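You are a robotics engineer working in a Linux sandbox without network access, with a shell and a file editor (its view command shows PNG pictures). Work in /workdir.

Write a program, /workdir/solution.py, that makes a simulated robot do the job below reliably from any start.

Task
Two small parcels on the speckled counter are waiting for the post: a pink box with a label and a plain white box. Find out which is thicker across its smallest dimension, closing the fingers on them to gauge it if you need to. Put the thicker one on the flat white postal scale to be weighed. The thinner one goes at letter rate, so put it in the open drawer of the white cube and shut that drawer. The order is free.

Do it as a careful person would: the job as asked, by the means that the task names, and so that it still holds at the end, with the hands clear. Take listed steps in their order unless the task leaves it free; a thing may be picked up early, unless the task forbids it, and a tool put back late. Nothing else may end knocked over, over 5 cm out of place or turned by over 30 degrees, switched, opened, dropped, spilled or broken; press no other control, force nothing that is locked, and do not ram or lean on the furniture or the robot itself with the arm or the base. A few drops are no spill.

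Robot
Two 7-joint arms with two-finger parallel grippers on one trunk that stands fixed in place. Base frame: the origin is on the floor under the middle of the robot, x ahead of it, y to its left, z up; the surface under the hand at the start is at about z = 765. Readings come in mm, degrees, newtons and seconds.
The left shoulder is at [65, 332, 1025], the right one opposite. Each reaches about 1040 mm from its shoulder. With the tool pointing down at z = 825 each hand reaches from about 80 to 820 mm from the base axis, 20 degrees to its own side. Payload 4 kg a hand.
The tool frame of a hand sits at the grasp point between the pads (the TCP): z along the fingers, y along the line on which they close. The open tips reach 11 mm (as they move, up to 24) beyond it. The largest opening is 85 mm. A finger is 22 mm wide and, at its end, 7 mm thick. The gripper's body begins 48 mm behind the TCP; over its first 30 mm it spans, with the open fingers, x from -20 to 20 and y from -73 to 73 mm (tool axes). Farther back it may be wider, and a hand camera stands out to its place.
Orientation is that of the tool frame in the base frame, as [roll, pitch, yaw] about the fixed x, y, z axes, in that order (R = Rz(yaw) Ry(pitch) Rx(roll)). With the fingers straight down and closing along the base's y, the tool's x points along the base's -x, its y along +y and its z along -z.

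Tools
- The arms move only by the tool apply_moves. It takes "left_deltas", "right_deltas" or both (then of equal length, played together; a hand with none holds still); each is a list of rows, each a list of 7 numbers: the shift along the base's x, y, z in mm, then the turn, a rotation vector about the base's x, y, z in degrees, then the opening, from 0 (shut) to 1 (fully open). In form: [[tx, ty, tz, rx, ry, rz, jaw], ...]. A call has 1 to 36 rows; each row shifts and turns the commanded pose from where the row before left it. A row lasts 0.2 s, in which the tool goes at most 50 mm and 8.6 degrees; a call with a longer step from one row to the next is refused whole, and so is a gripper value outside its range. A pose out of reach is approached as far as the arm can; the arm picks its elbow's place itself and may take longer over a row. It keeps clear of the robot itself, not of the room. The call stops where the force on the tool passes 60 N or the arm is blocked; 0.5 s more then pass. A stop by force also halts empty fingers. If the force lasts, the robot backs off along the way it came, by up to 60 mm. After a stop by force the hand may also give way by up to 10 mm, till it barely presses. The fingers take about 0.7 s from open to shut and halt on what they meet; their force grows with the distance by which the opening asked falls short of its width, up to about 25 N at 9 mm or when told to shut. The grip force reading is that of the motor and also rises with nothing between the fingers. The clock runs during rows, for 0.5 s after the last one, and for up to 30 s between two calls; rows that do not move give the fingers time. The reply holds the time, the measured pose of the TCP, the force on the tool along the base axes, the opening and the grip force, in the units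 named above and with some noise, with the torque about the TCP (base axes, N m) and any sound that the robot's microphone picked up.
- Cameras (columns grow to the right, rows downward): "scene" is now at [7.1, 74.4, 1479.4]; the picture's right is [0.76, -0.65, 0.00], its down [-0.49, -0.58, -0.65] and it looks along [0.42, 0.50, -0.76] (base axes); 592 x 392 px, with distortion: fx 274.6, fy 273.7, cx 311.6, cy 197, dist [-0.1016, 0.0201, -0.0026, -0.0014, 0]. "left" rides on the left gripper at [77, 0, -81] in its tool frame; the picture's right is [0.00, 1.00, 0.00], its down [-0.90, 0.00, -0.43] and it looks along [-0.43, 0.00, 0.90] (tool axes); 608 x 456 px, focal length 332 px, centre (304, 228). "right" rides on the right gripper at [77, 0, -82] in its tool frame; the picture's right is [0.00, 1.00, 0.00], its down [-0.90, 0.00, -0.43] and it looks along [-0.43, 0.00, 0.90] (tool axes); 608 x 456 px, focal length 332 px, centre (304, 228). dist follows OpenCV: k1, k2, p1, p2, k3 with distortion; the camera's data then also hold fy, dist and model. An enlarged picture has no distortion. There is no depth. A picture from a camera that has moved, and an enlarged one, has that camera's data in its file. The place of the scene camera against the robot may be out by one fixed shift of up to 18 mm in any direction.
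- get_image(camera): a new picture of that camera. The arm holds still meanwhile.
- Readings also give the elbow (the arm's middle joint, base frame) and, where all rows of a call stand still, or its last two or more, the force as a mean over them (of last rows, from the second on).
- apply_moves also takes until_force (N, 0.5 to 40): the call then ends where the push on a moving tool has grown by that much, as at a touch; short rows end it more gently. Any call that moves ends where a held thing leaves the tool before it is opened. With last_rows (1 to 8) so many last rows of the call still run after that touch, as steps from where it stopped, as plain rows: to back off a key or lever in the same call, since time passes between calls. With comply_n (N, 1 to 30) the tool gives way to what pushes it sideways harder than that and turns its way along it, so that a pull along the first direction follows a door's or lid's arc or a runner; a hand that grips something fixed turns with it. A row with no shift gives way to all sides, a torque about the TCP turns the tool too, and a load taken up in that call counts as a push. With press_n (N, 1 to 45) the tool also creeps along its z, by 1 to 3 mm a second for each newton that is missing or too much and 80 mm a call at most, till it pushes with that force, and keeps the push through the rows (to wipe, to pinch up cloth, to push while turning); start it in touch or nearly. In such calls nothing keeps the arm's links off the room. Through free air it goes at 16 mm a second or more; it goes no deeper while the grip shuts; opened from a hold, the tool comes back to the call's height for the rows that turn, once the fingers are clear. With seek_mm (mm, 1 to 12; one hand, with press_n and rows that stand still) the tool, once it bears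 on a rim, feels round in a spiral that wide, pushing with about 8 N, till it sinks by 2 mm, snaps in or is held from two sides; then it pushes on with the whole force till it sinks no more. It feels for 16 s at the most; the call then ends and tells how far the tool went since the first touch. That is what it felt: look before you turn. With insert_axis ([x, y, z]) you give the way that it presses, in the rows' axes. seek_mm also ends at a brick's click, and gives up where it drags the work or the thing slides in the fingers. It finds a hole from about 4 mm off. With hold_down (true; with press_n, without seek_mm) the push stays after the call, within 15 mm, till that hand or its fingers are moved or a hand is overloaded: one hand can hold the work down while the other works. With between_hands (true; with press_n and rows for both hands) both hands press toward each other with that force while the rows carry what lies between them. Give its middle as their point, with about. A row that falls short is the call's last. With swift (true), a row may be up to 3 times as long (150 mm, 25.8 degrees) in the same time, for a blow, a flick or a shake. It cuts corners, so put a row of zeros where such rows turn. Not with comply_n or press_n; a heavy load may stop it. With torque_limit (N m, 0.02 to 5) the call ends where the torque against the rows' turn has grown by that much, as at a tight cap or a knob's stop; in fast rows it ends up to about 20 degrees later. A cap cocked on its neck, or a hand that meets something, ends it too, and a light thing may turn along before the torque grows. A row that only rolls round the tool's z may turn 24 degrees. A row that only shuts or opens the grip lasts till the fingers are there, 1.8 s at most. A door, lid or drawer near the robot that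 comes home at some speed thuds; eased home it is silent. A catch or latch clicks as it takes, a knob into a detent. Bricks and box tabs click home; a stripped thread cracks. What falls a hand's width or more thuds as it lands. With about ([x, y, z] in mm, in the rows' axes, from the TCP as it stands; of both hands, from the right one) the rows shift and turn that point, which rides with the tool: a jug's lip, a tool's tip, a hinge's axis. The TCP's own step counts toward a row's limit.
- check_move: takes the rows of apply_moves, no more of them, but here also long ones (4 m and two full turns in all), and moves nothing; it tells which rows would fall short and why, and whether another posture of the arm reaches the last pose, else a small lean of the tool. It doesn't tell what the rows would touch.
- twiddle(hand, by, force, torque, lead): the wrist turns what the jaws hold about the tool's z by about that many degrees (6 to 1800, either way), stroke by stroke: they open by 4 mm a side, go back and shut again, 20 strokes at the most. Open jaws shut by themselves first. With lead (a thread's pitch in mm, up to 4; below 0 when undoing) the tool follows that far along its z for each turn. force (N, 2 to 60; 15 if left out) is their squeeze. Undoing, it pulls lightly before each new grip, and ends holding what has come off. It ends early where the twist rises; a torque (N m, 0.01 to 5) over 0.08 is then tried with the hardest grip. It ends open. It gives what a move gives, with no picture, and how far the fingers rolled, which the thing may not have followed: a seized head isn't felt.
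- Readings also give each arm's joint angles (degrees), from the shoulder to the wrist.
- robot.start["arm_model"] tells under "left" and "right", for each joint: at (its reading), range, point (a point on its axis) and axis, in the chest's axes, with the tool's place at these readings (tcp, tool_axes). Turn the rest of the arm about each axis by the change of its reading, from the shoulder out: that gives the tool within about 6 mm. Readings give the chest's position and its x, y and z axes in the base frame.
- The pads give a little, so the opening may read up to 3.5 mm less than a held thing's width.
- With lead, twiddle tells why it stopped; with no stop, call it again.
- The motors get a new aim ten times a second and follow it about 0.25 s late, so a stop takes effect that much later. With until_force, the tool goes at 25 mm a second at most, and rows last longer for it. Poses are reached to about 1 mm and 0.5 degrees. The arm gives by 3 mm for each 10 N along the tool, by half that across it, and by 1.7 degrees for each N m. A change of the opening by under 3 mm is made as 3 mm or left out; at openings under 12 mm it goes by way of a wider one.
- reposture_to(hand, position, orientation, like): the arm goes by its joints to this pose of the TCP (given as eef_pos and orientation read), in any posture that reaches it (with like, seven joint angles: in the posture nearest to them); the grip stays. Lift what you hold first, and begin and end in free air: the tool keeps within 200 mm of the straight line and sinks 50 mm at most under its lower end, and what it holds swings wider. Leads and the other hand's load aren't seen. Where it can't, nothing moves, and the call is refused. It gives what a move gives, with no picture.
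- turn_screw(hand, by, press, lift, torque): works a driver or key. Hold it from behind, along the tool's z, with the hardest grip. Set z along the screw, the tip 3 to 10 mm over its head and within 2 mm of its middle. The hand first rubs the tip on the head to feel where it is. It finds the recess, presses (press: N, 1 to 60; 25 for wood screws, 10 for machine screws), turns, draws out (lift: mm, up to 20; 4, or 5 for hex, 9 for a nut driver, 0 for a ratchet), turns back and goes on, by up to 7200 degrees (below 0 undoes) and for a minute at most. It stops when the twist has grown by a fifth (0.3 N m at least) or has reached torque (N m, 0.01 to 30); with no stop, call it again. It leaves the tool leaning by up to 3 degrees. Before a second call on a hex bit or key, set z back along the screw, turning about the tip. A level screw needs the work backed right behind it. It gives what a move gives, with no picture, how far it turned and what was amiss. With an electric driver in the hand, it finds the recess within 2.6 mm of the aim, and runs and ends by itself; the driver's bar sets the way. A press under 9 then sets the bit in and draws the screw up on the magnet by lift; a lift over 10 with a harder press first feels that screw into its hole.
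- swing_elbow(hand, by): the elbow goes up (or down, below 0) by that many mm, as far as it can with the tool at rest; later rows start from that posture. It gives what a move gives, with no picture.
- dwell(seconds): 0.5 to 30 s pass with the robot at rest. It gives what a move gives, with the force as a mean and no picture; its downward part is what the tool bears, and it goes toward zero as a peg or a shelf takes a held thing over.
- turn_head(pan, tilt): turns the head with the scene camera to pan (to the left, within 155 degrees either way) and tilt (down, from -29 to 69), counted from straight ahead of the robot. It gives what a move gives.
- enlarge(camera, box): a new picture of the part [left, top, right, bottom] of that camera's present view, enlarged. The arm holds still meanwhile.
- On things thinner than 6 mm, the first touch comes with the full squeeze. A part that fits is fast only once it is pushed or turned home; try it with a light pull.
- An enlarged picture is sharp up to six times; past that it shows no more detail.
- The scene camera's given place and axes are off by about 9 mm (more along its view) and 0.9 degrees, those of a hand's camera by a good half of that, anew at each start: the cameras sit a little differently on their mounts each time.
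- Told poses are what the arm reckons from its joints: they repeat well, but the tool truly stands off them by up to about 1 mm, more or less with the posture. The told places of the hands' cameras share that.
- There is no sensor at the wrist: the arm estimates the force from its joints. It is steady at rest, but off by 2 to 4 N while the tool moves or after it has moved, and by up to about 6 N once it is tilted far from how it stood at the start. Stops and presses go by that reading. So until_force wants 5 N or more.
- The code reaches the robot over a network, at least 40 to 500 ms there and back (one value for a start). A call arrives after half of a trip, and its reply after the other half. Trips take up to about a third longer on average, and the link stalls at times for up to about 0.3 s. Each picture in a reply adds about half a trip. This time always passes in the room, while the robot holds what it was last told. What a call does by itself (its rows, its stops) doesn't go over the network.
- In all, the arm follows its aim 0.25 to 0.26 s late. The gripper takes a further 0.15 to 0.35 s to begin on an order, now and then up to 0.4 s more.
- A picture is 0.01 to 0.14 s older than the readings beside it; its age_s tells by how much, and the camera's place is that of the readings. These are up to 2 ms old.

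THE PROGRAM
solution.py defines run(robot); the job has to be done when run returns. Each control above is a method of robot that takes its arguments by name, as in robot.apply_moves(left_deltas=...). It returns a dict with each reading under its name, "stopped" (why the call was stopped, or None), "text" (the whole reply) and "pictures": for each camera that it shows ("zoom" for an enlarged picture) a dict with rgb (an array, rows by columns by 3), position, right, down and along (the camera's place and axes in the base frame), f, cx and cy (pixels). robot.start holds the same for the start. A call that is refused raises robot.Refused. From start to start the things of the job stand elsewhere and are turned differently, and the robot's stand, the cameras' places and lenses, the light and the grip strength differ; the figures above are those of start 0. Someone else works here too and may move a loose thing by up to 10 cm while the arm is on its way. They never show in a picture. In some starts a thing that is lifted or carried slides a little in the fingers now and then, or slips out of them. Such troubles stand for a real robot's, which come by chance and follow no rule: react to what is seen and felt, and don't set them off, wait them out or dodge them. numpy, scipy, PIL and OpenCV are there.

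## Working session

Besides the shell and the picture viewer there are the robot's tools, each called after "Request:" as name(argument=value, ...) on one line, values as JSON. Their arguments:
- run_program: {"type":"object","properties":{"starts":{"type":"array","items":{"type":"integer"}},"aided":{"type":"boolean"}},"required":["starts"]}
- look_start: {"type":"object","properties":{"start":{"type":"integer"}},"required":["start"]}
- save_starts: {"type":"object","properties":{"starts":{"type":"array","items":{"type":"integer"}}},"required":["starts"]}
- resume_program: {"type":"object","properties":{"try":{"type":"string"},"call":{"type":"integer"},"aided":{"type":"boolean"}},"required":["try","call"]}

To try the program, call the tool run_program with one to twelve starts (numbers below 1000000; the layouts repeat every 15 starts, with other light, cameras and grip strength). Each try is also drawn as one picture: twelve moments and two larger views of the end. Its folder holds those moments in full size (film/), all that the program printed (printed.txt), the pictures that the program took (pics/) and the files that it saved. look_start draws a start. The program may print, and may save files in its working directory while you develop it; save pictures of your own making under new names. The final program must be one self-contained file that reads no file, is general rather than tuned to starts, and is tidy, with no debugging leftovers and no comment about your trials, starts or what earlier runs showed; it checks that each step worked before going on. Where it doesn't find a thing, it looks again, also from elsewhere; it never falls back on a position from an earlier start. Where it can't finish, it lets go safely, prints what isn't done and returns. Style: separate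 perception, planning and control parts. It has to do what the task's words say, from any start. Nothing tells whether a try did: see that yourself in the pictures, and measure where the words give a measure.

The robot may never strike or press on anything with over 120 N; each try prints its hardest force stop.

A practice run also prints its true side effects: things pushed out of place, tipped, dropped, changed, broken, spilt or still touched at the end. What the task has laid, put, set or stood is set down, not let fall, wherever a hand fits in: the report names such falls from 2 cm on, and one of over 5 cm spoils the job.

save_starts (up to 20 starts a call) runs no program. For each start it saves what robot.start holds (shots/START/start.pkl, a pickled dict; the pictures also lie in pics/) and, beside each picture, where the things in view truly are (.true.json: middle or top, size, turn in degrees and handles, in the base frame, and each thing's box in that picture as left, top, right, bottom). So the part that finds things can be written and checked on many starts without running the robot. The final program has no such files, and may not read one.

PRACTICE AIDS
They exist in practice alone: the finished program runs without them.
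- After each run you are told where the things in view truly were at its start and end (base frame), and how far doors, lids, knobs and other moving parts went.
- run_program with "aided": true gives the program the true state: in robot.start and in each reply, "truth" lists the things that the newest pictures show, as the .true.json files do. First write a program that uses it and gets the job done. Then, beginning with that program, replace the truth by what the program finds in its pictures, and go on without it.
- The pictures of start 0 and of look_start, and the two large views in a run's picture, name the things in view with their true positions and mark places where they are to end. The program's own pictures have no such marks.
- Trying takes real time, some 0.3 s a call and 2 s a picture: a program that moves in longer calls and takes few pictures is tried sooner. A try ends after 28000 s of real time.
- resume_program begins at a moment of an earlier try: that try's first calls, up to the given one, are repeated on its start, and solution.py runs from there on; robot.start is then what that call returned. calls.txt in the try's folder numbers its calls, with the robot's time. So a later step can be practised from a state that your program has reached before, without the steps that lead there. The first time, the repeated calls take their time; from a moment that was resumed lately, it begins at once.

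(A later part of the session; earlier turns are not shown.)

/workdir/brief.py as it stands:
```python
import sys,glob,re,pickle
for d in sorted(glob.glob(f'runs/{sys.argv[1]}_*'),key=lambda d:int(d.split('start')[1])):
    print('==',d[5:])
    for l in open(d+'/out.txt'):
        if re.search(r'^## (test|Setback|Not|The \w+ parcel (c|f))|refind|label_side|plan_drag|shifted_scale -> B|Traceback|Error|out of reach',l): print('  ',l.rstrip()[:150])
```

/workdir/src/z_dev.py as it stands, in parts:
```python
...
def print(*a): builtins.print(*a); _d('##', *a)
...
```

Request:
run_program(starts=[2,7,9,10,12,0], aided=true)

```text
start 2: the program ran to its end; ended at 224 s after 109 calls; force stops 0; side effects: desk box tipped; desk box was dropped, not set down; picture: runs/011_start2/film.png
truly, at the start (base frame, mm): tag pack middle [393.0, 274.0, 815.0], turned -56.0 degrees; postal scale pan top [660.0, 362.0, 783.0], turned 0.0 degrees; clip box middle [628.0, 533.0, 777.0], turned -115.0 degrees; white cube lower drawer compartment top [431.0, 822.0, 786.0], turned -90.0 degrees; white cube lower drawer middle [413.0, 822.0, 835.0], slid to 200.0 (shut 0.0, open 225.0); white cube upper drawer middle [613.0, 822.0, 995.0], slid to 0.0 (shut 0.0, open 225.0); beaded wooden stand middle [630.0, 810.0, 1179.0], turned 0.0 degrees; postal scale middle [660.0, 344.0, 774.0], turned 0.0 degrees; label printer middle [615.0, 835.0, 1276.0], turned -55.0 degrees
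truly, at the end (base frame, mm): tag pack middle [663.0, 363.0, 833.0], turned -90.0 degrees; white cube lower drawer middle [613.0, 822.0, 835.0], slid to 0.0 (shut 0.0, open 225.0); sewing machine start button middle [507.0, -710.0, 950.0], slid to -0.0 (shut 0.0, open 3.0); white backdrop board middle [440.0, -221.0, 767.0], turned 3.0 degrees; postal scale middle [660.0, 344.0, 774.0], turned 0.0 degrees
truly, parts that move: white cube lower drawer slides from 0 (shut) to 225 (open) mm: 200 at the start, -0 to 200.1 on the way, 0 at the end; white cube upper drawer slides from 0 (shut) to 225 (open) mm: 0 at the start, 0 to 0 on the way, 0 at the end; postal scale tare button slides from 0 (shut) to 2 (open) mm: -0 at the start, -0 to -0 on the way, -0 at the end; white desk upper corner drawer slides from 0 (shut) to 268 (open) mm: 0 at the start, 0 to 0 on the way, 0 at the end; white desk lower corner drawer slides from 0 (shut) to 268 (open) mm: 0 at the start, 0 to 0 on the way, 0 at the end; sewing machine start button slides from 0 (shut) to 3 (open) mm: -0 at the start, -0 to -0 on the way, -0 at the end
Thickness: pink 25 mm, white 48 mm.
Setback with the pink parcel: it is not where it was.
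Setback with the pink parcel: test drop.
The pink parcel fell into its place and could not be laid afresh.
The pink parcel is in the drawer.
The drawer is shut.
Setback with the white parcel: test drop.
The white parcel is on the scale.

start 7: the program ran to its end; ended at 305 s after 143 calls; force stops 0; side effects: desk box tipped; picture: runs/011_start7/film.png
truly, at the start (base frame, mm): tag pack middle [378.0, 268.0, 815.0], turned -95.0 degrees; postal scale pan top [610.0, 344.0, 783.0], turned 0.0 degrees; clip box middle [351.0, 383.0, 777.0], turned 92.0 degrees; white cube lower drawer compartment top [381.0, 822.0, 786.0], turned -90.0 degrees; white cube lower drawer middle [363.0, 822.0, 835.0], slid to 200.0 (shut 0.0, open 225.0); beaded wooden stand middle [580.0, 810.0, 1179.0], turned 0.0 degrees; white backdrop board middle [390.0, -239.0, 767.0], turned 3.0 degrees; white cube upper drawer middle [563.0, 822.0, 995.0], slid to 0.0 (shut 0.0, open 225.0); label printer middle [565.0, 835.0, 1276.0], turned -55.0 degrees; white cube middle [595.0, 822.0, 938.0], turned -90.0 degrees
truly, at the end (base frame, mm): tag pack middle [611.0, 343.0, 828.0], turned -90.0 degrees; clip box middle [418.0, 465.0, 777.0], turned -152.0 degrees; white cube lower drawer middle [363.0, 822.0, 835.0], slid to 200.0 (shut 0.0, open 225.0); sewing machine start button middle [457.0, -710.0, 950.0], slid to -0.0 (shut 0.0, open 3.0); postal scale middle [610.0, 326.0, 774.0], turned 0.0 degrees; white backdrop board middle [390.0, -239.0, 767.0], turned 3.0 degrees; label printer print button middle [561.0, 740.0, 1272.0], slid to -0.0 (shut 0.0, open 3.0); sewing machine needle bar middle [506.0, -725.0, 899.0], slid to 0.3 (shut 0.0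, open 20.0); postal scale tare button middle [665.0, 240.0, 784.0], slid to -0.0 (shut 0.0, open 2.0); sewing machine presser foot middle [521.0, -725.0, 877.0], slid to 0.1 (shut 0.0, open 12.0)
truly, parts that move: white cube lower drawer slides from 0 (shut) to 225 (open) mm: 200 at the start, 200 to 200 on the way, 200 at the end; white cube upper drawer slides from 0 (shut) to 225 (open) mm: 0 at the start, 0 to 0 on the way, 0 at the end; postal scale tare button slides from 0 (shut) to 2 (open) mm: -0 at the start, -0 to -0 on the way, -0 at the end; white desk upper corner drawer slides from 0 (shut) to 268 (open) mm: 0 at the start, 0 to 0 on the way, 0 at the end; white desk lower corner drawer slides from 0 (shut) to 268 (open) mm: 0 at the start, 0 to 0 on the way, 0 at the end; sewing machine start button slides from 0 (shut) to 3 (open) mm: -0 at the start, -0 to -0 on the way, -0 at the end; label printer print button slides from 0 (shut) to 3 (open) mm: -0 at the start, -0 to -0 on the way, -0 at the end; sewing machine needle bar slides from 0 (shut) to 20 (open) mm: 0.3 at the start, 0.3 to 0.3 on the way, 0.3 at the end
Thickness: pink 24 mm, white 49 mm.
Setback with the pink parcel: it is not where it was.
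Setback with the pink parcel: test drop.
Setback with the pink parcel: the arm fell short of its aim.
Setback with the pink parcel: the arm fell short of its aim.
Setback with the pink parcel: the arm fell short of its aim.
Setback with the pink parcel: the arm fell short of its aim.
Setback with the pink parcel: the arm fell short of its aim.
Setback with the pink parcel: the arm fell short of its aim.
Setback with the pink parcel: the arm fell short of its aim.
Setback with the pink parcel: the arm fell short of its aim.
Setback with the pink parcel: the arm fell short of its aim.
Setback with the pink parcel: the arm fell short of its aim.
Not done: posting the pink parcel in the drawer and shutting it (none of the tries worked).
Setback with the white parcel: test drop.
The white parcel is on the scale.

start 9: the program ran to its end; ended at 385 s after 180 calls; force stops 0; side effects: none; picture: runs/011_start9/film.png
truly, at the start (base frame, mm): tag pack middle [412.0, 241.0, 815.0], turned 100.0 degrees; postal scale pan top [660.0, 384.0, 783.0], turned 0.0 degrees; clip box middle [414.0, 500.0, 777.0], turned -122.0 degrees; white cube lower drawer middle [413.0, 872.0, 835.0], slid to 200.0 (shut 0.0, open 225.0); white backdrop board middle [440.0, -199.0, 767.0], turned 3.0 degrees; label printer print button middle [611.0, 790.0, 1272.0], slid to -0.0 (shut 0.0, open 3.0)
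truly, at the end (base frame, mm): tag pack middle [661.0, 384.0, 828.0], turned 90.0 degrees; white cube lower drawer middle [613.0, 872.0, 835.0], slid to 0.0 (shut 0.0, open 225.0); sewing machine reverse button middle [507.0, -660.0, 985.0], slid to -0.0 (shut 0.0, open 3.0); sewing machine start button middle [507.0, -660.0, 950.0], slid to -0.0 (shut 0.0, open 3.0); postal scale middle [660.0, 366.0, 774.0], turned 0.0 degrees; sewing machine needle bar middle [556.0, -675.0, 899.0], slid to 0.3 (shut 0.0, open 20.0); white backdrop board middle [440.0, -199.0, 767.0], turned 3.0 degrees; sewing machine bobbin door middle [442.0, -675.0, 806.0], turned to 0.0 degrees (shut 0.0, open 92.0); sewing machine presser foot middle [571.0, -675.0, 877.0], slid to 0.1 (shut 0.0, open 12.0); leather bookmark middle [320.0, -670.0, 766.0], turned -90.0 degrees
truly, parts that move: white cube lower drawer slides from 0 (shut) to 225 (open) mm: 200 at the start, -0 to 200 on the way, 0 at the end; label printer print button slides from 0 (shut) to 3 (open) mm: -0 at the start, -0 to -0 on the way, -0 at the end; postal scale tare button slides from 0 (shut) to 2 (open) mm: -0 at the start, -0 to -0 on the way, -0 at the end; white cube upper drawer slides from 0 (shut) to 225 (open) mm: 0 at the start, 0 to 0 on the way, 0 at the end; white desk upper corner drawer slides from 0 (shut) to 268 (open) mm: 0 at the start, 0 to 0 on the way, 0 at the end; white desk lower corner drawer slides from 0 (shut) to 268 (open) mm: 0 at the start, 0 to 0 on the way, 0 at the end; sewing machine presser foot slides from 0 (shut) to 12 (open) mm: 0.1 at the start, 0.1 to 0.1 on the way, 0.1 at the end; label printer lid turns from 0 (shut) to 80 (open) degrees: -0 at the start, -0 to -0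 on the way, -0 at the end
Thickness: pink 24 mm, white 49 mm.
Setback with the pink parcel: test drop.
The pink parcel is in the drawer.
The drawer is shut.
Setback with the white parcel: test drop.
The white parcel is on the scale.

start 10: the program ran to its end; ended at 333 s after 135 calls; force stops 0; side effects: none; picture: runs/011_start10/film.png
truly, at the start (base frame, mm): tag pack middle [412.0, 332.0, 815.0], turned -167.0 degrees; postal scale pan top [610.0, 545.0, 783.0], turned 0.0 degrees; clip box middle [310.0, 400.0, 777.0], turned 70.0 degrees; white cube lower drawer compartment top [381.0, 822.0, 786.0], turned -90.0 degrees; white cube lower drawer middle [363.0, 822.0, 835.0], slid to 200.0 (shut 0.0, open 225.0); white backdrop board middle [390.0, -38.0, 767.0], turned 3.0 degrees; label printer print button middle [561.0, 740.0, 1272.0], slid to -0.0 (shut 0.0, open 3.0); beaded wooden stand middle [580.0, 810.0, 1179.0], turned 0.0 degrees; white cube upper drawer middle [563.0, 822.0, 995.0], slid to 0.0 (shut 0.0, open 225.0); label printer middle [565.0, 835.0, 1276.0], turned -55.0 degrees; postal scale middle [610.0, 527.0, 774.0], turned 0.0 degrees; label printer lid middle [564.0, 834.0, 1331.0], turned to -0.0 degrees (shut 0.0, open 80.0); postal scale tare button middle [665.0, 441.0, 784.0], slid to -0.0 (shut 0.0, open 2.0)
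truly, at the end (base frame, mm): tag pack middle [610.0, 544.0, 828.0], turned -90.0 degrees; white cube lower drawer middle [563.0, 822.0, 835.0], slid to 0.0 (shut 0.0, open 225.0); sewing machine start button middle [457.0, -710.0, 950.0], slid to -0.0 (shut 0.0, open 3.0); postal scale middle [610.0, 527.0, 774.0], turned 0.0 degrees; postal scale tare button middle [665.0, 441.0, 784.0], slid to -0.0 (shut 0.0, open 2.0); label printer print button middle [561.0, 740.0, 1272.0], slid to -0.0 (shut 0.0, open 3.0); sewing machine needle bar middle [506.0, -725.0, 899.0], slid to 0.3 (shut 0.0, open 20.0); sewing machine presser foot middle [521.0, -725.0, 877.0], slid to 0.1 (shut 0.0, open 12.0)
truly, parts that move: white cube lower drawer slides from 0 (shut) to 225 (open) mm: 200 at the start, -0 to 200 on the way, 0 at the end; label printer print button slides from 0 (shut) to 3 (open) mm: -0 at the start, -0 to -0 on the way, -0 at the end; white cube upper drawer slides from 0 (shut) to 225 (open) mm: 0 at the start, 0 to 0 on the way, 0 at the end; label printer lid turns from 0 (shut) to 80 (open) degrees: -0 at the start, -0 to -0 on the way, -0 at the end; postal scale tare button slides from 0 (shut) to 2 (open) mm: -0 at the start, -0 to -0 on the way, -0 at the end; white desk upper corner drawer slides from 0 (shut) to 268 (open) mm: 0 at the start, 0 to 0 on the way, 0 at the end; white desk lower corner drawer slides from 0 (shut) to 268 (open) mm: 0 at the start, 0 to 0 on the way, 0 at the end; sewing machine start button slides from 0 (shut) to 3 (open) mm: -0 at the start, -0 to -0 on the way, -0 at the end
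Thickness: pink 23 mm, white 48 mm.
Setback with the pink parcel: it slipped out of the fingers.
Setback with the pink parcel: it slipped out of the fingers.
The pink parcel is in the drawer.
The drawer is shut.
Setback with the white parcel: test drop.
The white parcel is on the scale.

start 12: the program ran to its end; ended at 219 s after 97 calls; force stops 0; side effects: desk box tipped; desk box was dropped, not set down; picture: runs/011_start12/film.png
truly, at the start (base frame, mm): tag pack middle [345.0, 62.0, 815.0], turned -144.0 degrees; postal scale pan top [660.0, 216.0, 783.0], turned 0.0 degrees; clip box middle [399.0, 384.0, 777.0], turned -123.0 degrees; white cube lower drawer compartment top [431.0, 822.0, 786.0], turned -90.0 degrees; white cube lower drawer middle [413.0, 822.0, 835.0], slid to 200.0 (shut 0.0, open 225.0); beaded wooden stand middle [630.0, 810.0, 1179.0], turned 0.0 degrees; postal scale middle [660.0, 198.0, 774.0], turned 0.0 degrees; white cube upper drawer middle [613.0, 822.0, 995.0], slid to 0.0 (shut 0.0, open 225.0); postal scale tare button middle [715.0, 112.0, 784.0], slid to -0.0 (shut 0.0, open 2.0)
truly, at the end (base frame, mm): tag pack middle [662.0, 215.0, 833.0], turned -90.0 degrees; white cube lower drawer middle [613.0, 822.0, 835.0], slid to 0.0 (shut 0.0, open 225.0); white backdrop board middle [440.0, -367.0, 767.0], turned 3.0 degrees; sewing machine start button middle [507.0, -710.0, 950.0], slid to -0.0 (shut 0.0, open 3.0)
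truly, parts that move: white cube lower drawer slides from 0 (shut) to 225 (open) mm: 200 at the start, -0 to 200.2 on the way, 0 at the end; white cube upper drawer slides from 0 (shut) to 225 (open) mm: 0 at the start, 0 to 0 on the way, 0 at the end; postal scale tare button slides from 0 (shut) to 2 (open) mm: -0 at the start, -0 to -0 on the way, -0 at the end; white desk upper corner drawer slides from 0 (shut) to 268 (open) mm: 0 at the start, 0 to 0 on the way, 0 at the end; white desk lower corner drawer slides from 0 (shut) to 268 (open) mm: 0 at the start, 0 to 0 on the way, 0 at the end; sewing machine start button slides from 0 (shut) to 3 (open) mm: -0 at the start, -0 to -0 on the way, -0 at the end
Thickness: pink 24 mm, white 48 mm.
Setback with the pink parcel: test drop.
The pink parcel fell into its place and could not be laid afresh.
The pink parcel is in the drawer.
The drawer is shut.
Setback with the white parcel: test drop.
The white parcel is on the scale.

start 0: the program ran to its end; ended at 381 s after 214 calls; force stops 0; side effects: desk box tipped; picture: runs/011_start0/film.png
truly, at the start (base frame, mm): tag pack middle [632.0, 198.0, 815.0], turned 122.0 degrees; postal scale pan top [710.0, 429.0, 783.0], turned 0.0 degrees; clip box middle [458.0, 324.0, 777.0], turned 116.0 degrees; white cube lower drawer compartment top [481.0, 822.0, 786.0], turned -90.0 degrees; white cube lower drawer middle [463.0, 822.0, 835.0], slid to 200.0 (shut 0.0, open 225.0); white backdrop board middle [490.0, -154.0, 767.0], turned 3.0 degrees
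truly, at the end (base frame, mm): 
truly, parts that move: white cube lower drawer slides from 0 (shut) to 225 (open) mm: 200 at the start, 200 to 200 on the way, 200 at the end; postal scale tare button slides from 0 (shut) to 2 (open) mm: -0 at the start, -0 to -0 on the way, -0 at the end; white cube upper drawer slides from 0 (shut) to 225 (open) mm: 0 at the start, 0 to 0 on the way, 0 at the end; white desk upper corner drawer slides from 0 (shut) to 268 (open) mm: 0 at the start, 0 to 0 on the way, 0 at the end; white desk lower corner drawer slides from 0 (shut) to 268 (open) mm: 0 at the start, 0 to 0 on the way, 0 at the end
Thickness: pink 24 mm, white 48 mm.
Setback with the pink parcel: it is not where it was.
Setback with the pink parcel: test drop.
Setback with the pink parcel: it slipped out of the fingers.
Setback with the pink parcel: it slipped out of the fingers.
Setback with the pink parcel: the arm fell short of its aim.
Setback with the pink parcel: the arm fell short of its aim.
Setback with the pink parcel: the arm fell short of its aim.
Setback with the pink parcel: the arm fell short of its aim.
Setback with the pink parcel: the arm fell short of its aim.
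Setback with the pink parcel: the arm fell short of its aim.
Setback with the pink parcel: the arm fell short of its aim.
Setback with the pink parcel: the arm fell short of its aim.
Not done: posting the pink parcel in the drawer and shutting it (the arm fell short of its aim).
Setback with the white parcel: it slipped out of the fingers.
Setback with the white parcel: test drop.
Setback with the white parcel: the fingers did not take hold.
Setback with the white parcel: the arm fell short of its aim.
Setback with the white parcel: the arm fell short of its aim.
Setback with the white parcel: the arm fell short of its aim.
Setback with the white parcel: the arm fell short of its aim.
Setback with the white parcel: the arm fell short of its aim.
Setback with the white parcel: the arm fell short of its aim.
Setback with the white parcel: the arm fell short of its aim.
Setback with the white parcel: the arm fell short of its aim.
Setback with the white parcel: the arm fell short of its aim.
Not done: putting the white parcel on the scale (the arm fell short of its aim).
```

```bash
cd /workdir && python3 brief.py 011 | grep -v "fell short" | cut -c1-140 | awk '!s[substr($0,1,60)]++' | grep -v "move/command"; for s in 7 0; do echo "=== $s"; grep -m1 -B9 -A5 "fell short" runs/011_start$s/out.txt | cut -c1-330; done
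```

```text
== 011_start0
   ## Setback with the pink parcel: it is not where it was.
     refind_parcel -> Box([381.2 291.4 776.7] [60.2 89.8 23.6] yaw=117 tilt=0) t=2.9 s=0.86
     label_side -> [0. 0. 1.] t=0.0
   ## test drop pink at -176
   ## Setback with the pink parcel: test drop.
     refind_parcel -> Box([426.9 560.3 777. ] [60.2 89.8 23.6] yaw=178 tilt=0) t=2.9 s=0.93
     label_side -> [-0. -0. -1.] t=0.0
   ## Setback with the pink parcel: it slipped out of the fingers.
     refind_parcel -> Box([422.6 504.9 777. ] [60.2 89.8 23.6] yaw=2 tilt=0) t=3.1 s=0.89
     refind_parcel -> Box([426.1 470.7 776.9] [60.2 89.8 23.6] yaw=2 tilt=0) t=3.2 s=0.89
   103 set_aside/carry/move 214.9 [420.8, 448.4, 862.2] [179.  29.  91.] q [-175  -72  -88  103  -68  117    8] F [1.3, -3.4, 2.2] w 59.3 6.
   104 set_aside/carry/move 216.1 [420.7, 448.2, 862.2] [179.  29.  91.] q [-175  -72  -87  103  -69  118    9] F [1.1, -3.7, 2.3] w 59.3 7.
   107 let_go/rise/move 220.5 [421.3, 447.4, 831.3] [179.  29.  91.] q [-176  -77  -88  104  -72  117   10] F [3.3, -2.4, 0.9] w 76.0 0.1  {
   109 let_go/rise/move 222.4 [421.3, 448.9, 838.2] [179.  28.  91.] q [-175  -76  -87  104  -72  117   10] F [2.8, -1.7, -0.4] w 84.7 0.1  
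   111 let_go/rise/move 224.1 [421.7, 450.7, 844.8] [179.  28.  91.] q [-175  -75  -86  104  -71  118   10] F [2.3, -2.5, 0.4] w 84.7 0.1  {
   113 let_go/rise/move 225.6 [422.0, 452.9, 851.3] [180.  28.  91.] q [-175  -75  -86  103  -70  118    9] F [1.7, -2.2, 0.3] w 84.7 0.0  {
   115 let_go/rise/move 227.2 [422.2, 454.4, 857.7] [179.  27.  91.] q [-175  -74  -85  103  -70  118    9] F [2.6, -1.8, 0.5] w 84.7 0.0  {
   117 let_go/rise/move 228.7 [421.9, 456.4, 865.1] [179.  27.  91.] q [-176  -73  -86  102  -69  118    9] F [1.8, -2.0, 0.7] w 84.7 0.1  {
   119 let_go/rise/move 230.2 [422.2, 458.6, 871.8] [180.  27.  91.] q [-176  -72  -85  102  -68  118    8] F [1.9, -1.1, 1.1] w 84.7 0.0  {
   121 let_go/rise/move 231.7 [422.2, 460.8, 878.6] [180.  27.  91.] q [-176  -71  -84  101  -68  118    8] F [2.7, -1.3, 2.2] w 84.7 0.0  {
   123 let_go/rise/move 233.3 [422.4, 461.9, 885.5] [180.  26.  91.] q [-175  -70  -85  100  -67  118    7] F [2.9, -1.5, 1.9] w 84.7 0.1  {
   ## Setback with the white parcel: it slipped out of the fingers.
     refind_parcel -> Box([633.6 193.4 813.6] [48.3 87.8 99.4] yaw=122 tilt=0) t=4.1 s=0.72
   ## test drop white at -81
   ## Setback with the white parcel: test drop.
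     refind_parcel -> Box([628.1 426.2 831.5] [48.3 87.8 99.4] yaw=89 tilt=0) t=4.1 s=0.71
   ## Setback with the white parcel: the fingers did not take hold.
     refind_parcel -> Box([628.  423.5 832. ] [48.3 87.8 99.4] yaw=90 tilt=0) t=4.2 s=0.71
   189 attempt/bring/move 356.6 [712.1, 427.8, 910.0] [-180.    4.   -0.] q [-175  -73  -88   31  -81  109   29] F [1.4, -1.5, -0.5] w 49.8 
   193 let_go/rise/move 361.7 [712.4, 426.3, 915.0] [-180.    4.   -0.] q [-175  -73  -88   31  -81  109   28] F [1.6, -0.9, 0.8] w 61.2 0.1
   195 let_go/rise/move 363.6 [712.6, 424.9, 922.6] [-180.    4.   -0.] q [-176  -72  -88   30  -80  110   28] F [1.0, -1.2, 1.9] w 77.1 0.0
   197 let_go/rise/move 365.4 [712.4, 423.3, 929.8] [-179.    3.   -1.] q [-175  -72  -88   30  -80  110   28] F [0.5, -0.9, 3.2] w 85.1 0.1
   199 let_go/rise/move 366.9 [711.8, 420.9, 936.8] [-179.    3.   -1.] q [-175  -71  -88   29  -80  110   28] F [0.5, -1.6, 2.3] w 85.1 0.0
   201 let_go/rise/move 368.4 [711.8, 419.3, 944.5] [-179.    3.   -2.] q [-176  -70  -88   28  -80  111   27] F [1.3, -1.8, 2.4] w 85.1 0.0
   203 let_go/rise/move 370.0 [711.0, 418.0, 951.6] [-179.    3.   -2.] q [-175  -70  -88   28  -80  111   28] F [1.6, -1.6, 1.5] w 85.1 0.1
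   205 let_go/rise/move 371.5 [711.0, 416.9, 957.5] [-179.    3.   -2.] q [-176  -69  -88   27  -80  112   27] F [1.9, -0.5, 0.3] w 85.1 0.0
   207 let_go/rise/move 373.0 [710.3, 414.8, 965.3] [-178.    3.   -2.] q [-175  -68  -90   27  -77  111   27] F [2.5, -1.7, 0.0] w 85.1 0.1
   209 let_go/rise/move 374.7 [709.5, 413.7, 971.1] [-178.    2.   -2.] q [-175  -68  -86   26  -81  113   27] F [1.8, -1.2, 1.5] w 85.1 0.1
   211 let_go/rise/move 376.2 [709.3, 413.4, 977.5] [-178.    2.   -2.] q [-175  -68  -86   26  -81  113   27] F [1.8, -1.7, 2.9] w 85.1 0.1
   213 let_go/rise/move 377.7 [708.5, 412.6, 984.1] [-178.    2.   -2.] q [-176  -67  -86   25  -81  113   26] F [1.9, -1.8, 1.6] w 85.1 0.0
== 011_start2
     refind_parcel -> Box([679.8 525.4 776.6] [59.9 88.6 24.8] yaw=65 tilt=0) t=3.0 s=0.89
   ## test drop pink at -102
     refind_parcel -> Box([414.7 801.2 798.1] [59.9 88.6 24.8] yaw=146 tilt=0) t=2.9 s=0.83
     plan_drag -> None t=0.1
   ## The pink parcel fell into its place and could not be laid afresh.
   ## test drop white at -101
     refind_parcel -> Box([542.5 360.9 825.6] [48.3 88.4 99. ] yaw=94 tilt=17) t=4.6 s=0.81
== 011_start7
     refind_parcel -> Box([397.7 353.8 776.9] [60.4 90.  24.2] yaw=92 tilt=0) t=2.9 s=0.85
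     plan_drag -> [Reach(Pose([397.7 353.8 813. ] [90. -0.  0.]) open=0 room=14.0 out=[[398.0, 354.0, 873.0], [398.0, 354.0, 1005.0]]), [12.
     refind_parcel -> Box([408.8 372.9 776.8] [60.4 90.  24.2] yaw=94 tilt=0) t=2.9 s=0.88
   ## test drop pink at -185
     refind_parcel -> Box([315.  562.8 776.2] [60.4 90.  24.2] yaw=-169 tilt=0) t=3.0 s=0.90
   75 set_aside/carry/move 186.0 [397.9, 488.4, 859.0] [179.  20. 111.] q [-175  -66  -87  112  -69  104   -4] F [0.5, 1.2, -0.2] w 59.3 9.3
   76 set_aside/carry/move 187.2 [399.0, 487.9, 859.9] [179.  20. 110.] q [-175  -66  -87  112  -69  104   -4] F [0.6, 0.6, -0.1] w 59.3 9.2
   77 with_parcel/free_hand/move 188.8 [401.1, 486.8, 844.5] [179.  20. 110.] q [-175  -69  -87  113  -71  104   -3] F [1.4, 0.6, 1.2] w 59.
   79 let_go/rise/move 191.4 [400.7, 489.1, 853.7] [179.  20. 110.] q [-175  -63  -91  112  -68   99   -4] F [1.0, 0.4, 0.0] w 76.0 0.0  {'l
   81 let_go/rise/move 193.9 [399.4, 492.4, 868.9] [179.  20. 110.] q [-175  -66  -86  111  -68  105   -4] F [1.0, 0.5, -0.8] w 84.7 0.1  {'
   83 let_go/rise/move 196.3 [396.4, 497.4, 890.1] [178.  19. 110.] q [-175  -60  -87  110  -64  102   -6] F [0.2, 0.5, -0.9] w 84.7 0.1  {'
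   85 let_go/rise/move 198.9 [396.3, 501.7, 904.6] [178.  19. 109.] q [-175  -58  -87  109  -63  102   -6] F [-0.3, 1.0, 0.2] w 84.7 0.0  {'
   87 let_go/rise/move 201.2 [395.6, 505.6, 919.4] [178.  19. 109.] q [-176  -55  -88  107  -60  100   -9] F [-0.1, 0.9, 0.9] w 84.7 0.1  {'
   89 let_go/rise/move 203.5 [394.6, 509.0, 933.8] [178.  19. 108.] q [-175  -51  -90  106  -58   99  -11] F [-0.8, 0.4, 0.9] w 84.7 0.1  {'
   91 let_go/rise/move 205.8 [392.8, 512.9, 950.1] [177.  18. 108.] q [-175  -48  -90  104  -56   98  -12] F [-0.6, 0.8, 1.0] w 84.7 0.0  {'
   93 let_go/rise/move 208.1 [390.6, 517.5, 971.1] [178.  18. 108.] q [-175  -51  -84  102  -56  105  -11] F [-0.1, 1.2, 0.0] w 84.7 0.1  {'
   95 let_go/rise/move 210.6 [389.7, 523.1, 994.0] [177.  17. 107.] q [-175  -46  -86   99  -53  103  -14] F [0.1, 0.2, 1.9] w 84.7 0.0  {'l
   ## Not done: posting the pink parcel in the drawer and shutting it (none of the tries worked).
   ## test drop white at -82
     refind_parcel -> Box([432.8 343.3 809.5] [48.7 98.8 88.4] yaw=-89 tilt=0) t=4.5 s=0.83
== 011_start9
   ## test drop pink at -153
     refind_parcel -> Box([370.9 637.8 777.2] [60.5 89.3 23.8] yaw=161 tilt=0) t=2.9 s=0.87
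     refind_parcel -> Box([482.1 456.1 778.1] [60.5 89.3 23.8] yaw=25 tilt=0) t=2.9 s=0.86
     refind_parcel -> Box([487.5 442.8 809.3] [23.8 60.5 89.3] yaw=116 tilt=0) t=3.0 s=0.81
     label_side -> [-0.4  0.9  0. ] t=0.0
     refind_parcel -> Box([485.  445.5 777.7] [60.5 89.3 23.8] yaw=21 tilt=0) t=3.1 s=0.87
   ## test drop white at -80
     refind_parcel -> Box([484.3 382.  809.8] [49.  98.6 88.9] yaw=-89 tilt=0) t=4.8 s=0.83
== 011_start10
     refind_parcel -> Box([331.5 484.  776.8] [60.  89.  23.4] yaw=-180 tilt=0) t=2.9 s=0.89
     refind_parcel -> Box([328.3 622.8 777.4] [60.  89.  23.4] yaw=-180 tilt=0) t=3.0 s=0.91
     refind_parcel -> Box([430.7 539.  808.7] [48.4 98.9 88.5] yaw=-88 tilt=0) t=4.9 s=0.82
== 011_start12
   ## test drop pink at -128
     refind_parcel -> Box([404.7 803.7 797.5] [60.  88.9 23.7] yaw=12 tilt=0) t=2.9 s=0.80
   ## test drop white at -91
     refind_parcel -> Box([545.8 218.1 825.1] [48.4 88.3 99.5] yaw=87 tilt=19) t=4.4 s=0.91
=== 7
70 grip/gauge/set_opening 176.4 [318.0, 552.0, 787.9] [180. -45. 101.] q [-136  -80 -100  134  -75   32  -21] F [-1.2, 0.5, -0.5] w 63.3 0.0  
71 grip/gauge/set_opening 177.9 [318.0, 552.0, 787.9] [180. -45. 101.] q [-136  -80 -100  134  -75   32  -21] F [-1.4, 0.6, -0.5] w 60.4 0.3  
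72 grip/gauge/set_opening 179.5 [318.0, 552.0, 788.0] [180. -45. 101.] q [-136  -80 -100  134  -75   32  -21] F [-1.3, 0.6, -0.1] w 59.3 9.4  
73 turn_label_up/pick_up/move 181.3 [326.4, 506.0, 834.2] [180. -45. 101.] q [-126  -79  -90  132  -58   43  -35] F [-1.3, 1.1, -1.8] w 59.3 9.5  
74 pic 23 check_held
  track_held -> Box([-0.5  1.6 19.7] [60.4 90.  24.2] yaw=90 tilt=44) t=0.4 s=0.51
  plan_release -> Reach(Pose([442.2 442.4 823.2] [115.  -46.3  -0.6]) open=73 room=14.0 out=[[423.0, 481.0, 865.0], [423.0, 481.0, 868.0]]) t=0.1 
  plan_carry -> [Pose([423.2 481.4 868.2] [115.  -46.3  -0.6])] t=0.0 
75 set_aside/carry/move 186.0 [397.9, 488.4, 859.0] [179.  20. 111.] q [-175  -66  -87  112  -69  104   -4] F [0.5, 1.2, -0.2] w 59.3 9.3  {'left hand out of reach, approached as far as the arm can': 'row 12 (row 12: joint 1 at its end (1 is at the shoulder); short by 5.0 mm and 6.0 degrees)'}
## Setback with the pink parcel: the arm fell short of its aim.
  plan_release -> Reach(Pose([442.2 442.4 823.2] [115.  -46.3  -0.6]) open=73 room=14.0 out=[[423.0, 481.0, 865.0], [423.0, 481.0, 868.0]]) t=0.1 
  plan_carry -> [Pose([423.2 481.4 868.2] [115.  -46.3  -0.6])] t=0.0 
76 set_aside/carry/move 187.2 [399.0, 487.9, 859.9] [179.  20. 110.] q [-175  -66  -87  112  -69  104   -4] F [0.6, 0.6, -0.1] w 59.3 9.2  {'left hand out of reach, approached as far as the arm can': 'row 1 (row 1: joint 1 at its end (1 is at the shoulder); short by 4.0 mm and 5.0 degrees)'}
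77 with_parcel/free_hand/move 188.8 [401.1, 486.8, 844.5] [179.  20. 110.] q [-175  -69  -87  113  -71  104   -3] F [1.4, 0.6, 1.2] w 59.3 9.5  {'left hand out of reach, approached as far as the arm can': 'row 4 (row 4: joint 1 at its end (1 is at the shoulder); short by 6.0 mm and 0.0 degrees)'}
78 free_hand/let_go/set_opening 190.3 [401.1, 486.9, 844.7] [179.  20. 110.] q [-175  -68  -87  113  -71  104   -2] F [1.1, 0.4, 1.6] w 76.0 0.0  
=== 0
98 grip/gauge/set_opening 206.8 [427.5, 458.3, 789.9] [-180.  -45.   92.] q [-123  -88  -92  117  -60   51  -43] F [2.1, -3.0, 0.6] w 62.7 0.0  
99 grip/gauge/set_opening 208.0 [427.4, 458.3, 789.9] [-180.  -45.   92.] q [-123  -88  -92  117  -60   51  -43] F [1.8, -2.8, 0.5] w 60.0 0.1  
100 grip/gauge/set_opening 209.0 [427.5, 458.3, 790.1] [-180.  -45.   92.] q [-123  -88  -92  117  -60   51  -43] F [2.0, -3.0, 1.0] w 59.3 7.1  
101 turn_label_up/pick_up/move 210.5 [428.4, 414.0, 834.7] [180. -45.  92.] q [-117  -85  -86  115  -52   59  -49] F [1.4, -0.9, -0.6] w 59.3 7.0  
102 pic 28 check_held
  track_held -> Box([-0.5  0.1 19.6] [60.2 89.8 23.6] yaw=90 tilt=45) t=0.5 s=0.55
  plan_release -> Reach(Pose([419.6 414.1 823.5] [ 90.  -44.7  -1. ]) open=73 room=14.0 out=[[419.0, 456.0, 866.0], [419.0, 456.0, 868.0]]) t=0.1 
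  plan_carry -> [Pose([418.6 456.3 868.5] [ 90.  -44.7  -1. ])] t=0.0 
103 set_aside/carry/move 214.9 [420.8, 448.4, 862.2] [179.  29.  91.] q [-175  -72  -88  103  -68  117    8] F [1.3, -3.4, 2.2] w 59.3 6.9  {'left hand out of reach, approached as far as the arm can': 'row 12 (row 12: joint 1, 6 at its end (1 is at the shoulder); short by 2.0 mm and 3.0 degrees)'}
## Setback with the pink parcel: the arm fell short of its aim.
  plan_release -> Reach(Pose([419.6 444.1 823.5] [ 90.  -44.7  -1. ]) open=73 room=14.0 out=[[419.0, 486.0, 866.0], [419.0, 486.0, 868.0]]) t=0.2 
  plan_carry -> [Pose([418.6 486.3 868.5] [ 90.  -44.7  -1. ])] t=0.0 
104 set_aside/carry/move 216.1 [420.7, 448.2, 862.2] [179.  29.  91.] q [-175  -72  -87  103  -69  118    9] F [1.1, -3.7, 2.3] w 59.3 7.0  {'left hand out of reach, approached as far as the arm can': 'row 1 (row 1: joint 1, 6 at its end (1 is at the shoulder); short by 13.0 mm and 5.0 degrees)'}
105 with_parcel/free_hand/move 218.4 [420.9, 447.3, 829.2] [179.  29.  91.] q [-176  -77  -88  104  -72  117   10] F [4.2, -2.7, 0.8] w 59.3 7.0 stopped in row 9 (left hand): the force on the tool changed by as much 
106 free_hand/let_go/set_opening 219.7 [420.9, 447.3, 829.2] [179.  29.  91.] q [-176  -77  -88  104  -72  117   10] F [4.1, -2.6, 1.3] w 76.0 0.0  
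```

```bash
cd /workdir && cat > qs.py <<'EOF'
import sys,re
for l in open(sys.argv[1]+'/out.txt'):
    m=re.match(r'(\d+) (\S+) ([\d.]+) (\[.*?\]) (\[.*?\]) q (\[.*?\])',l)
    if m and int(sys.argv[2])<=int(m.group(1))<=int(sys.argv[3]) and 'set_opening' not in l:
        p=[round(float(x)) for x in m.group(4)[1:-1].split(',')]; o=m.group(5)[1:-1].split()
        print(m.group(1),m.group(2).split('/')[1][:9],p,'h',o[2],'t',-float(o[1]),re.sub(' +',' ',m.group(6)))
EOF
python3 qs.py runs/011_start7 52 75; echo; python3 qs.py runs/011_start9 38 112
```

```text
52 carry [333, 491, 834] h 90. t 1.0 [-42 23 -15 127 13 31 -74]
54 bring [333, 491, 993] h 90. t 1.0 [-46 5 -18 112 3 63 -63]
55 _test [328, 638, 992] h 90. t 1.0 [-59 17 -13 98 5 65 -46]
58 rise [328, 638, 1006] h 90. t 1.0 [-58 16 -13 96 5 68 -46]
59 travel [335, 543, 1005] h 80. t -0.0 [-53 9 -17 105 3 66 -46]
61 travel [361, 564, 1005] h -0. t -0.0 [-60 15 -28 99 8 68 30]
63 travel [334, 588, 1005] h -80. t -0.0 [-77 17 -43 100 12 68 111]
65 travel [326, 509, 1005] h 101. t 45.0 [-123 -67 -65 121 -33 59 -35]
66 approach [323, 518, 821] h 100. t 45.0 [-129 -80 -92 132 -61 41 -32]
68 feel_alon [318, 552, 788] h 101. t 45.0 [-136 -80 -100 134 -75 32 -21]
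73 pick_up [326, 506, 834] h 101. t 45.0 [-126 -79 -90 132 -58 43 -35]
75 carry [398, 488, 859] h 111. t -20.0 [-175 -66 -87 112 -69 104 -4]

38 travel [397, 613, 1005] h -0. t -0.0 [-33 20 10 90 -3 71 44]
40 travel [372, 653, 1005] h -80. t 0.0 [-50 21 -5 88 2 71 124]
42 travel [365, 624, 1005] h 71. t 15.0 [-21 10 20 106 5 52 -33]
43 approach [368, 629, 820] h 71. t 15.0 [-27 29 16 122 -1 17 -30]
45 feel_alon [372, 637, 789] h 71. t 15.0 [-28 34 15 121 -2 12 -30]
50 pick_up [368, 627, 834] h 71. t 15.0 [-25 28 18 121 0 19 -31]
52 carry [484, 449, 838] h 115. t 14.0 [ 17 39 37 102 -12 48 -93]
53 set_down [480, 457, 809] h 115. t 14.0 [ 15 42 35 104 -14 44 -92]
55 touch [481, 456, 789] h 115. t 14.0 [ 14 44 34 105 -15 41 -91]
57 rise [486, 443, 1006] h 115. t 14.0 [ 22 26 43 88 -4 74 -96]
58 travel [488, 486, 1004] h 80. t -0.0 [ 1 24 31 87 -13 73 -48]
60 travel [512, 456, 1006] h 0. t 0.0 [-7 24 12 84 -5 72 20]
62 travel [487, 426, 1006] h -80. t -0.0 [-16 20 -5 90 2 70 91]
64 travel [459, 505, 1005] h -65. t 45.0 [-55 31 -6 90 -38 83 127]
65 approach [462, 497, 823] h -65. t 45.0 [-54 48 -7 100 -41 61 144]
67 feel_alon [477, 468, 791] h -65. t 44.0 [-52 51 -9 102 -44 54 146]
72 pick_up [458, 506, 835] h -65. t 44.0 [-55 47 -7 99 -40 63 143]
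74 carry [506, 405, 869] h -65. t -47.0 [32 54 34 82 13 75 55]
75 set_down [492, 431, 835] h -65. t -46.0 [30 56 34 87 13 68 54]
77 touch [492, 431, 822] h -65. t -46.0 [29 57 33 88 13 66 53]
79 rise [511, 392, 1005] h -65. t -47.0 [32 44 35 73 17 92 62]
80 travel [492, 476, 1005] h 80. t -0.0 [ 22 34 69 88 -32 80 -31]
82 travel [516, 447, 1004] h -0. t 0.0 [ 16 28 47 85 -21 75 34]
84 travel [492, 416, 1004] h -80. t -0.0 [ 10 21 30 90 -11 71 102]
86 travel [464, 494, 1004] h 116. t -45.0 [-18 37 51 94 -58 102 -35]
87 approach [463, 491, 864] h 116. t -45.0 [-21 50 47 102 -65 92 -19]
89 feel_alon [482, 452, 821] h 116. t -45.0 [-17 54 44 106 -71 86 -18]
94 pick_up [463, 493, 867] h 116. t -45.0 [-20 50 47 102 -65 92 -20]
96 carry [495, 405, 837] h 115. t 46.0 [ 53 77 81 93 -32 69 -88]
97 set_down [486, 436, 802] h 115. t 45.0 [ 51 79 78 97 -34 62 -86]
99 touch [487, 436, 789] h 115. t 45.0 [ 50 80 77 96 -35 61 -87]
101 rise [500, 394, 1005] h 115. t 45.0 [ 54 63 90 83 -19 83 -84]
102 travel [491, 476, 1005] h 80. t 0.0 [ 22 32 67 88 -30 79 -32]
104 travel [515, 447, 1005] h 0. t -0.0 [ 15 28 46 85 -20 76 32]
106 travel [490, 416, 1005] h -80. t 0.0 [ 7 21 26 90 -10 71 101]
108 travel [485, 446, 1005] h -69. t 0.0 [ 6 22 31 90 -12 72 96]
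109 approach [485, 446, 819] h -69. t -0.0 [ 1 36 24 106 -20 42 104]
111 feel_alon [485, 446, 787] h -70. t 0.0 [ -1 39 21 108 -22 37 106]
```

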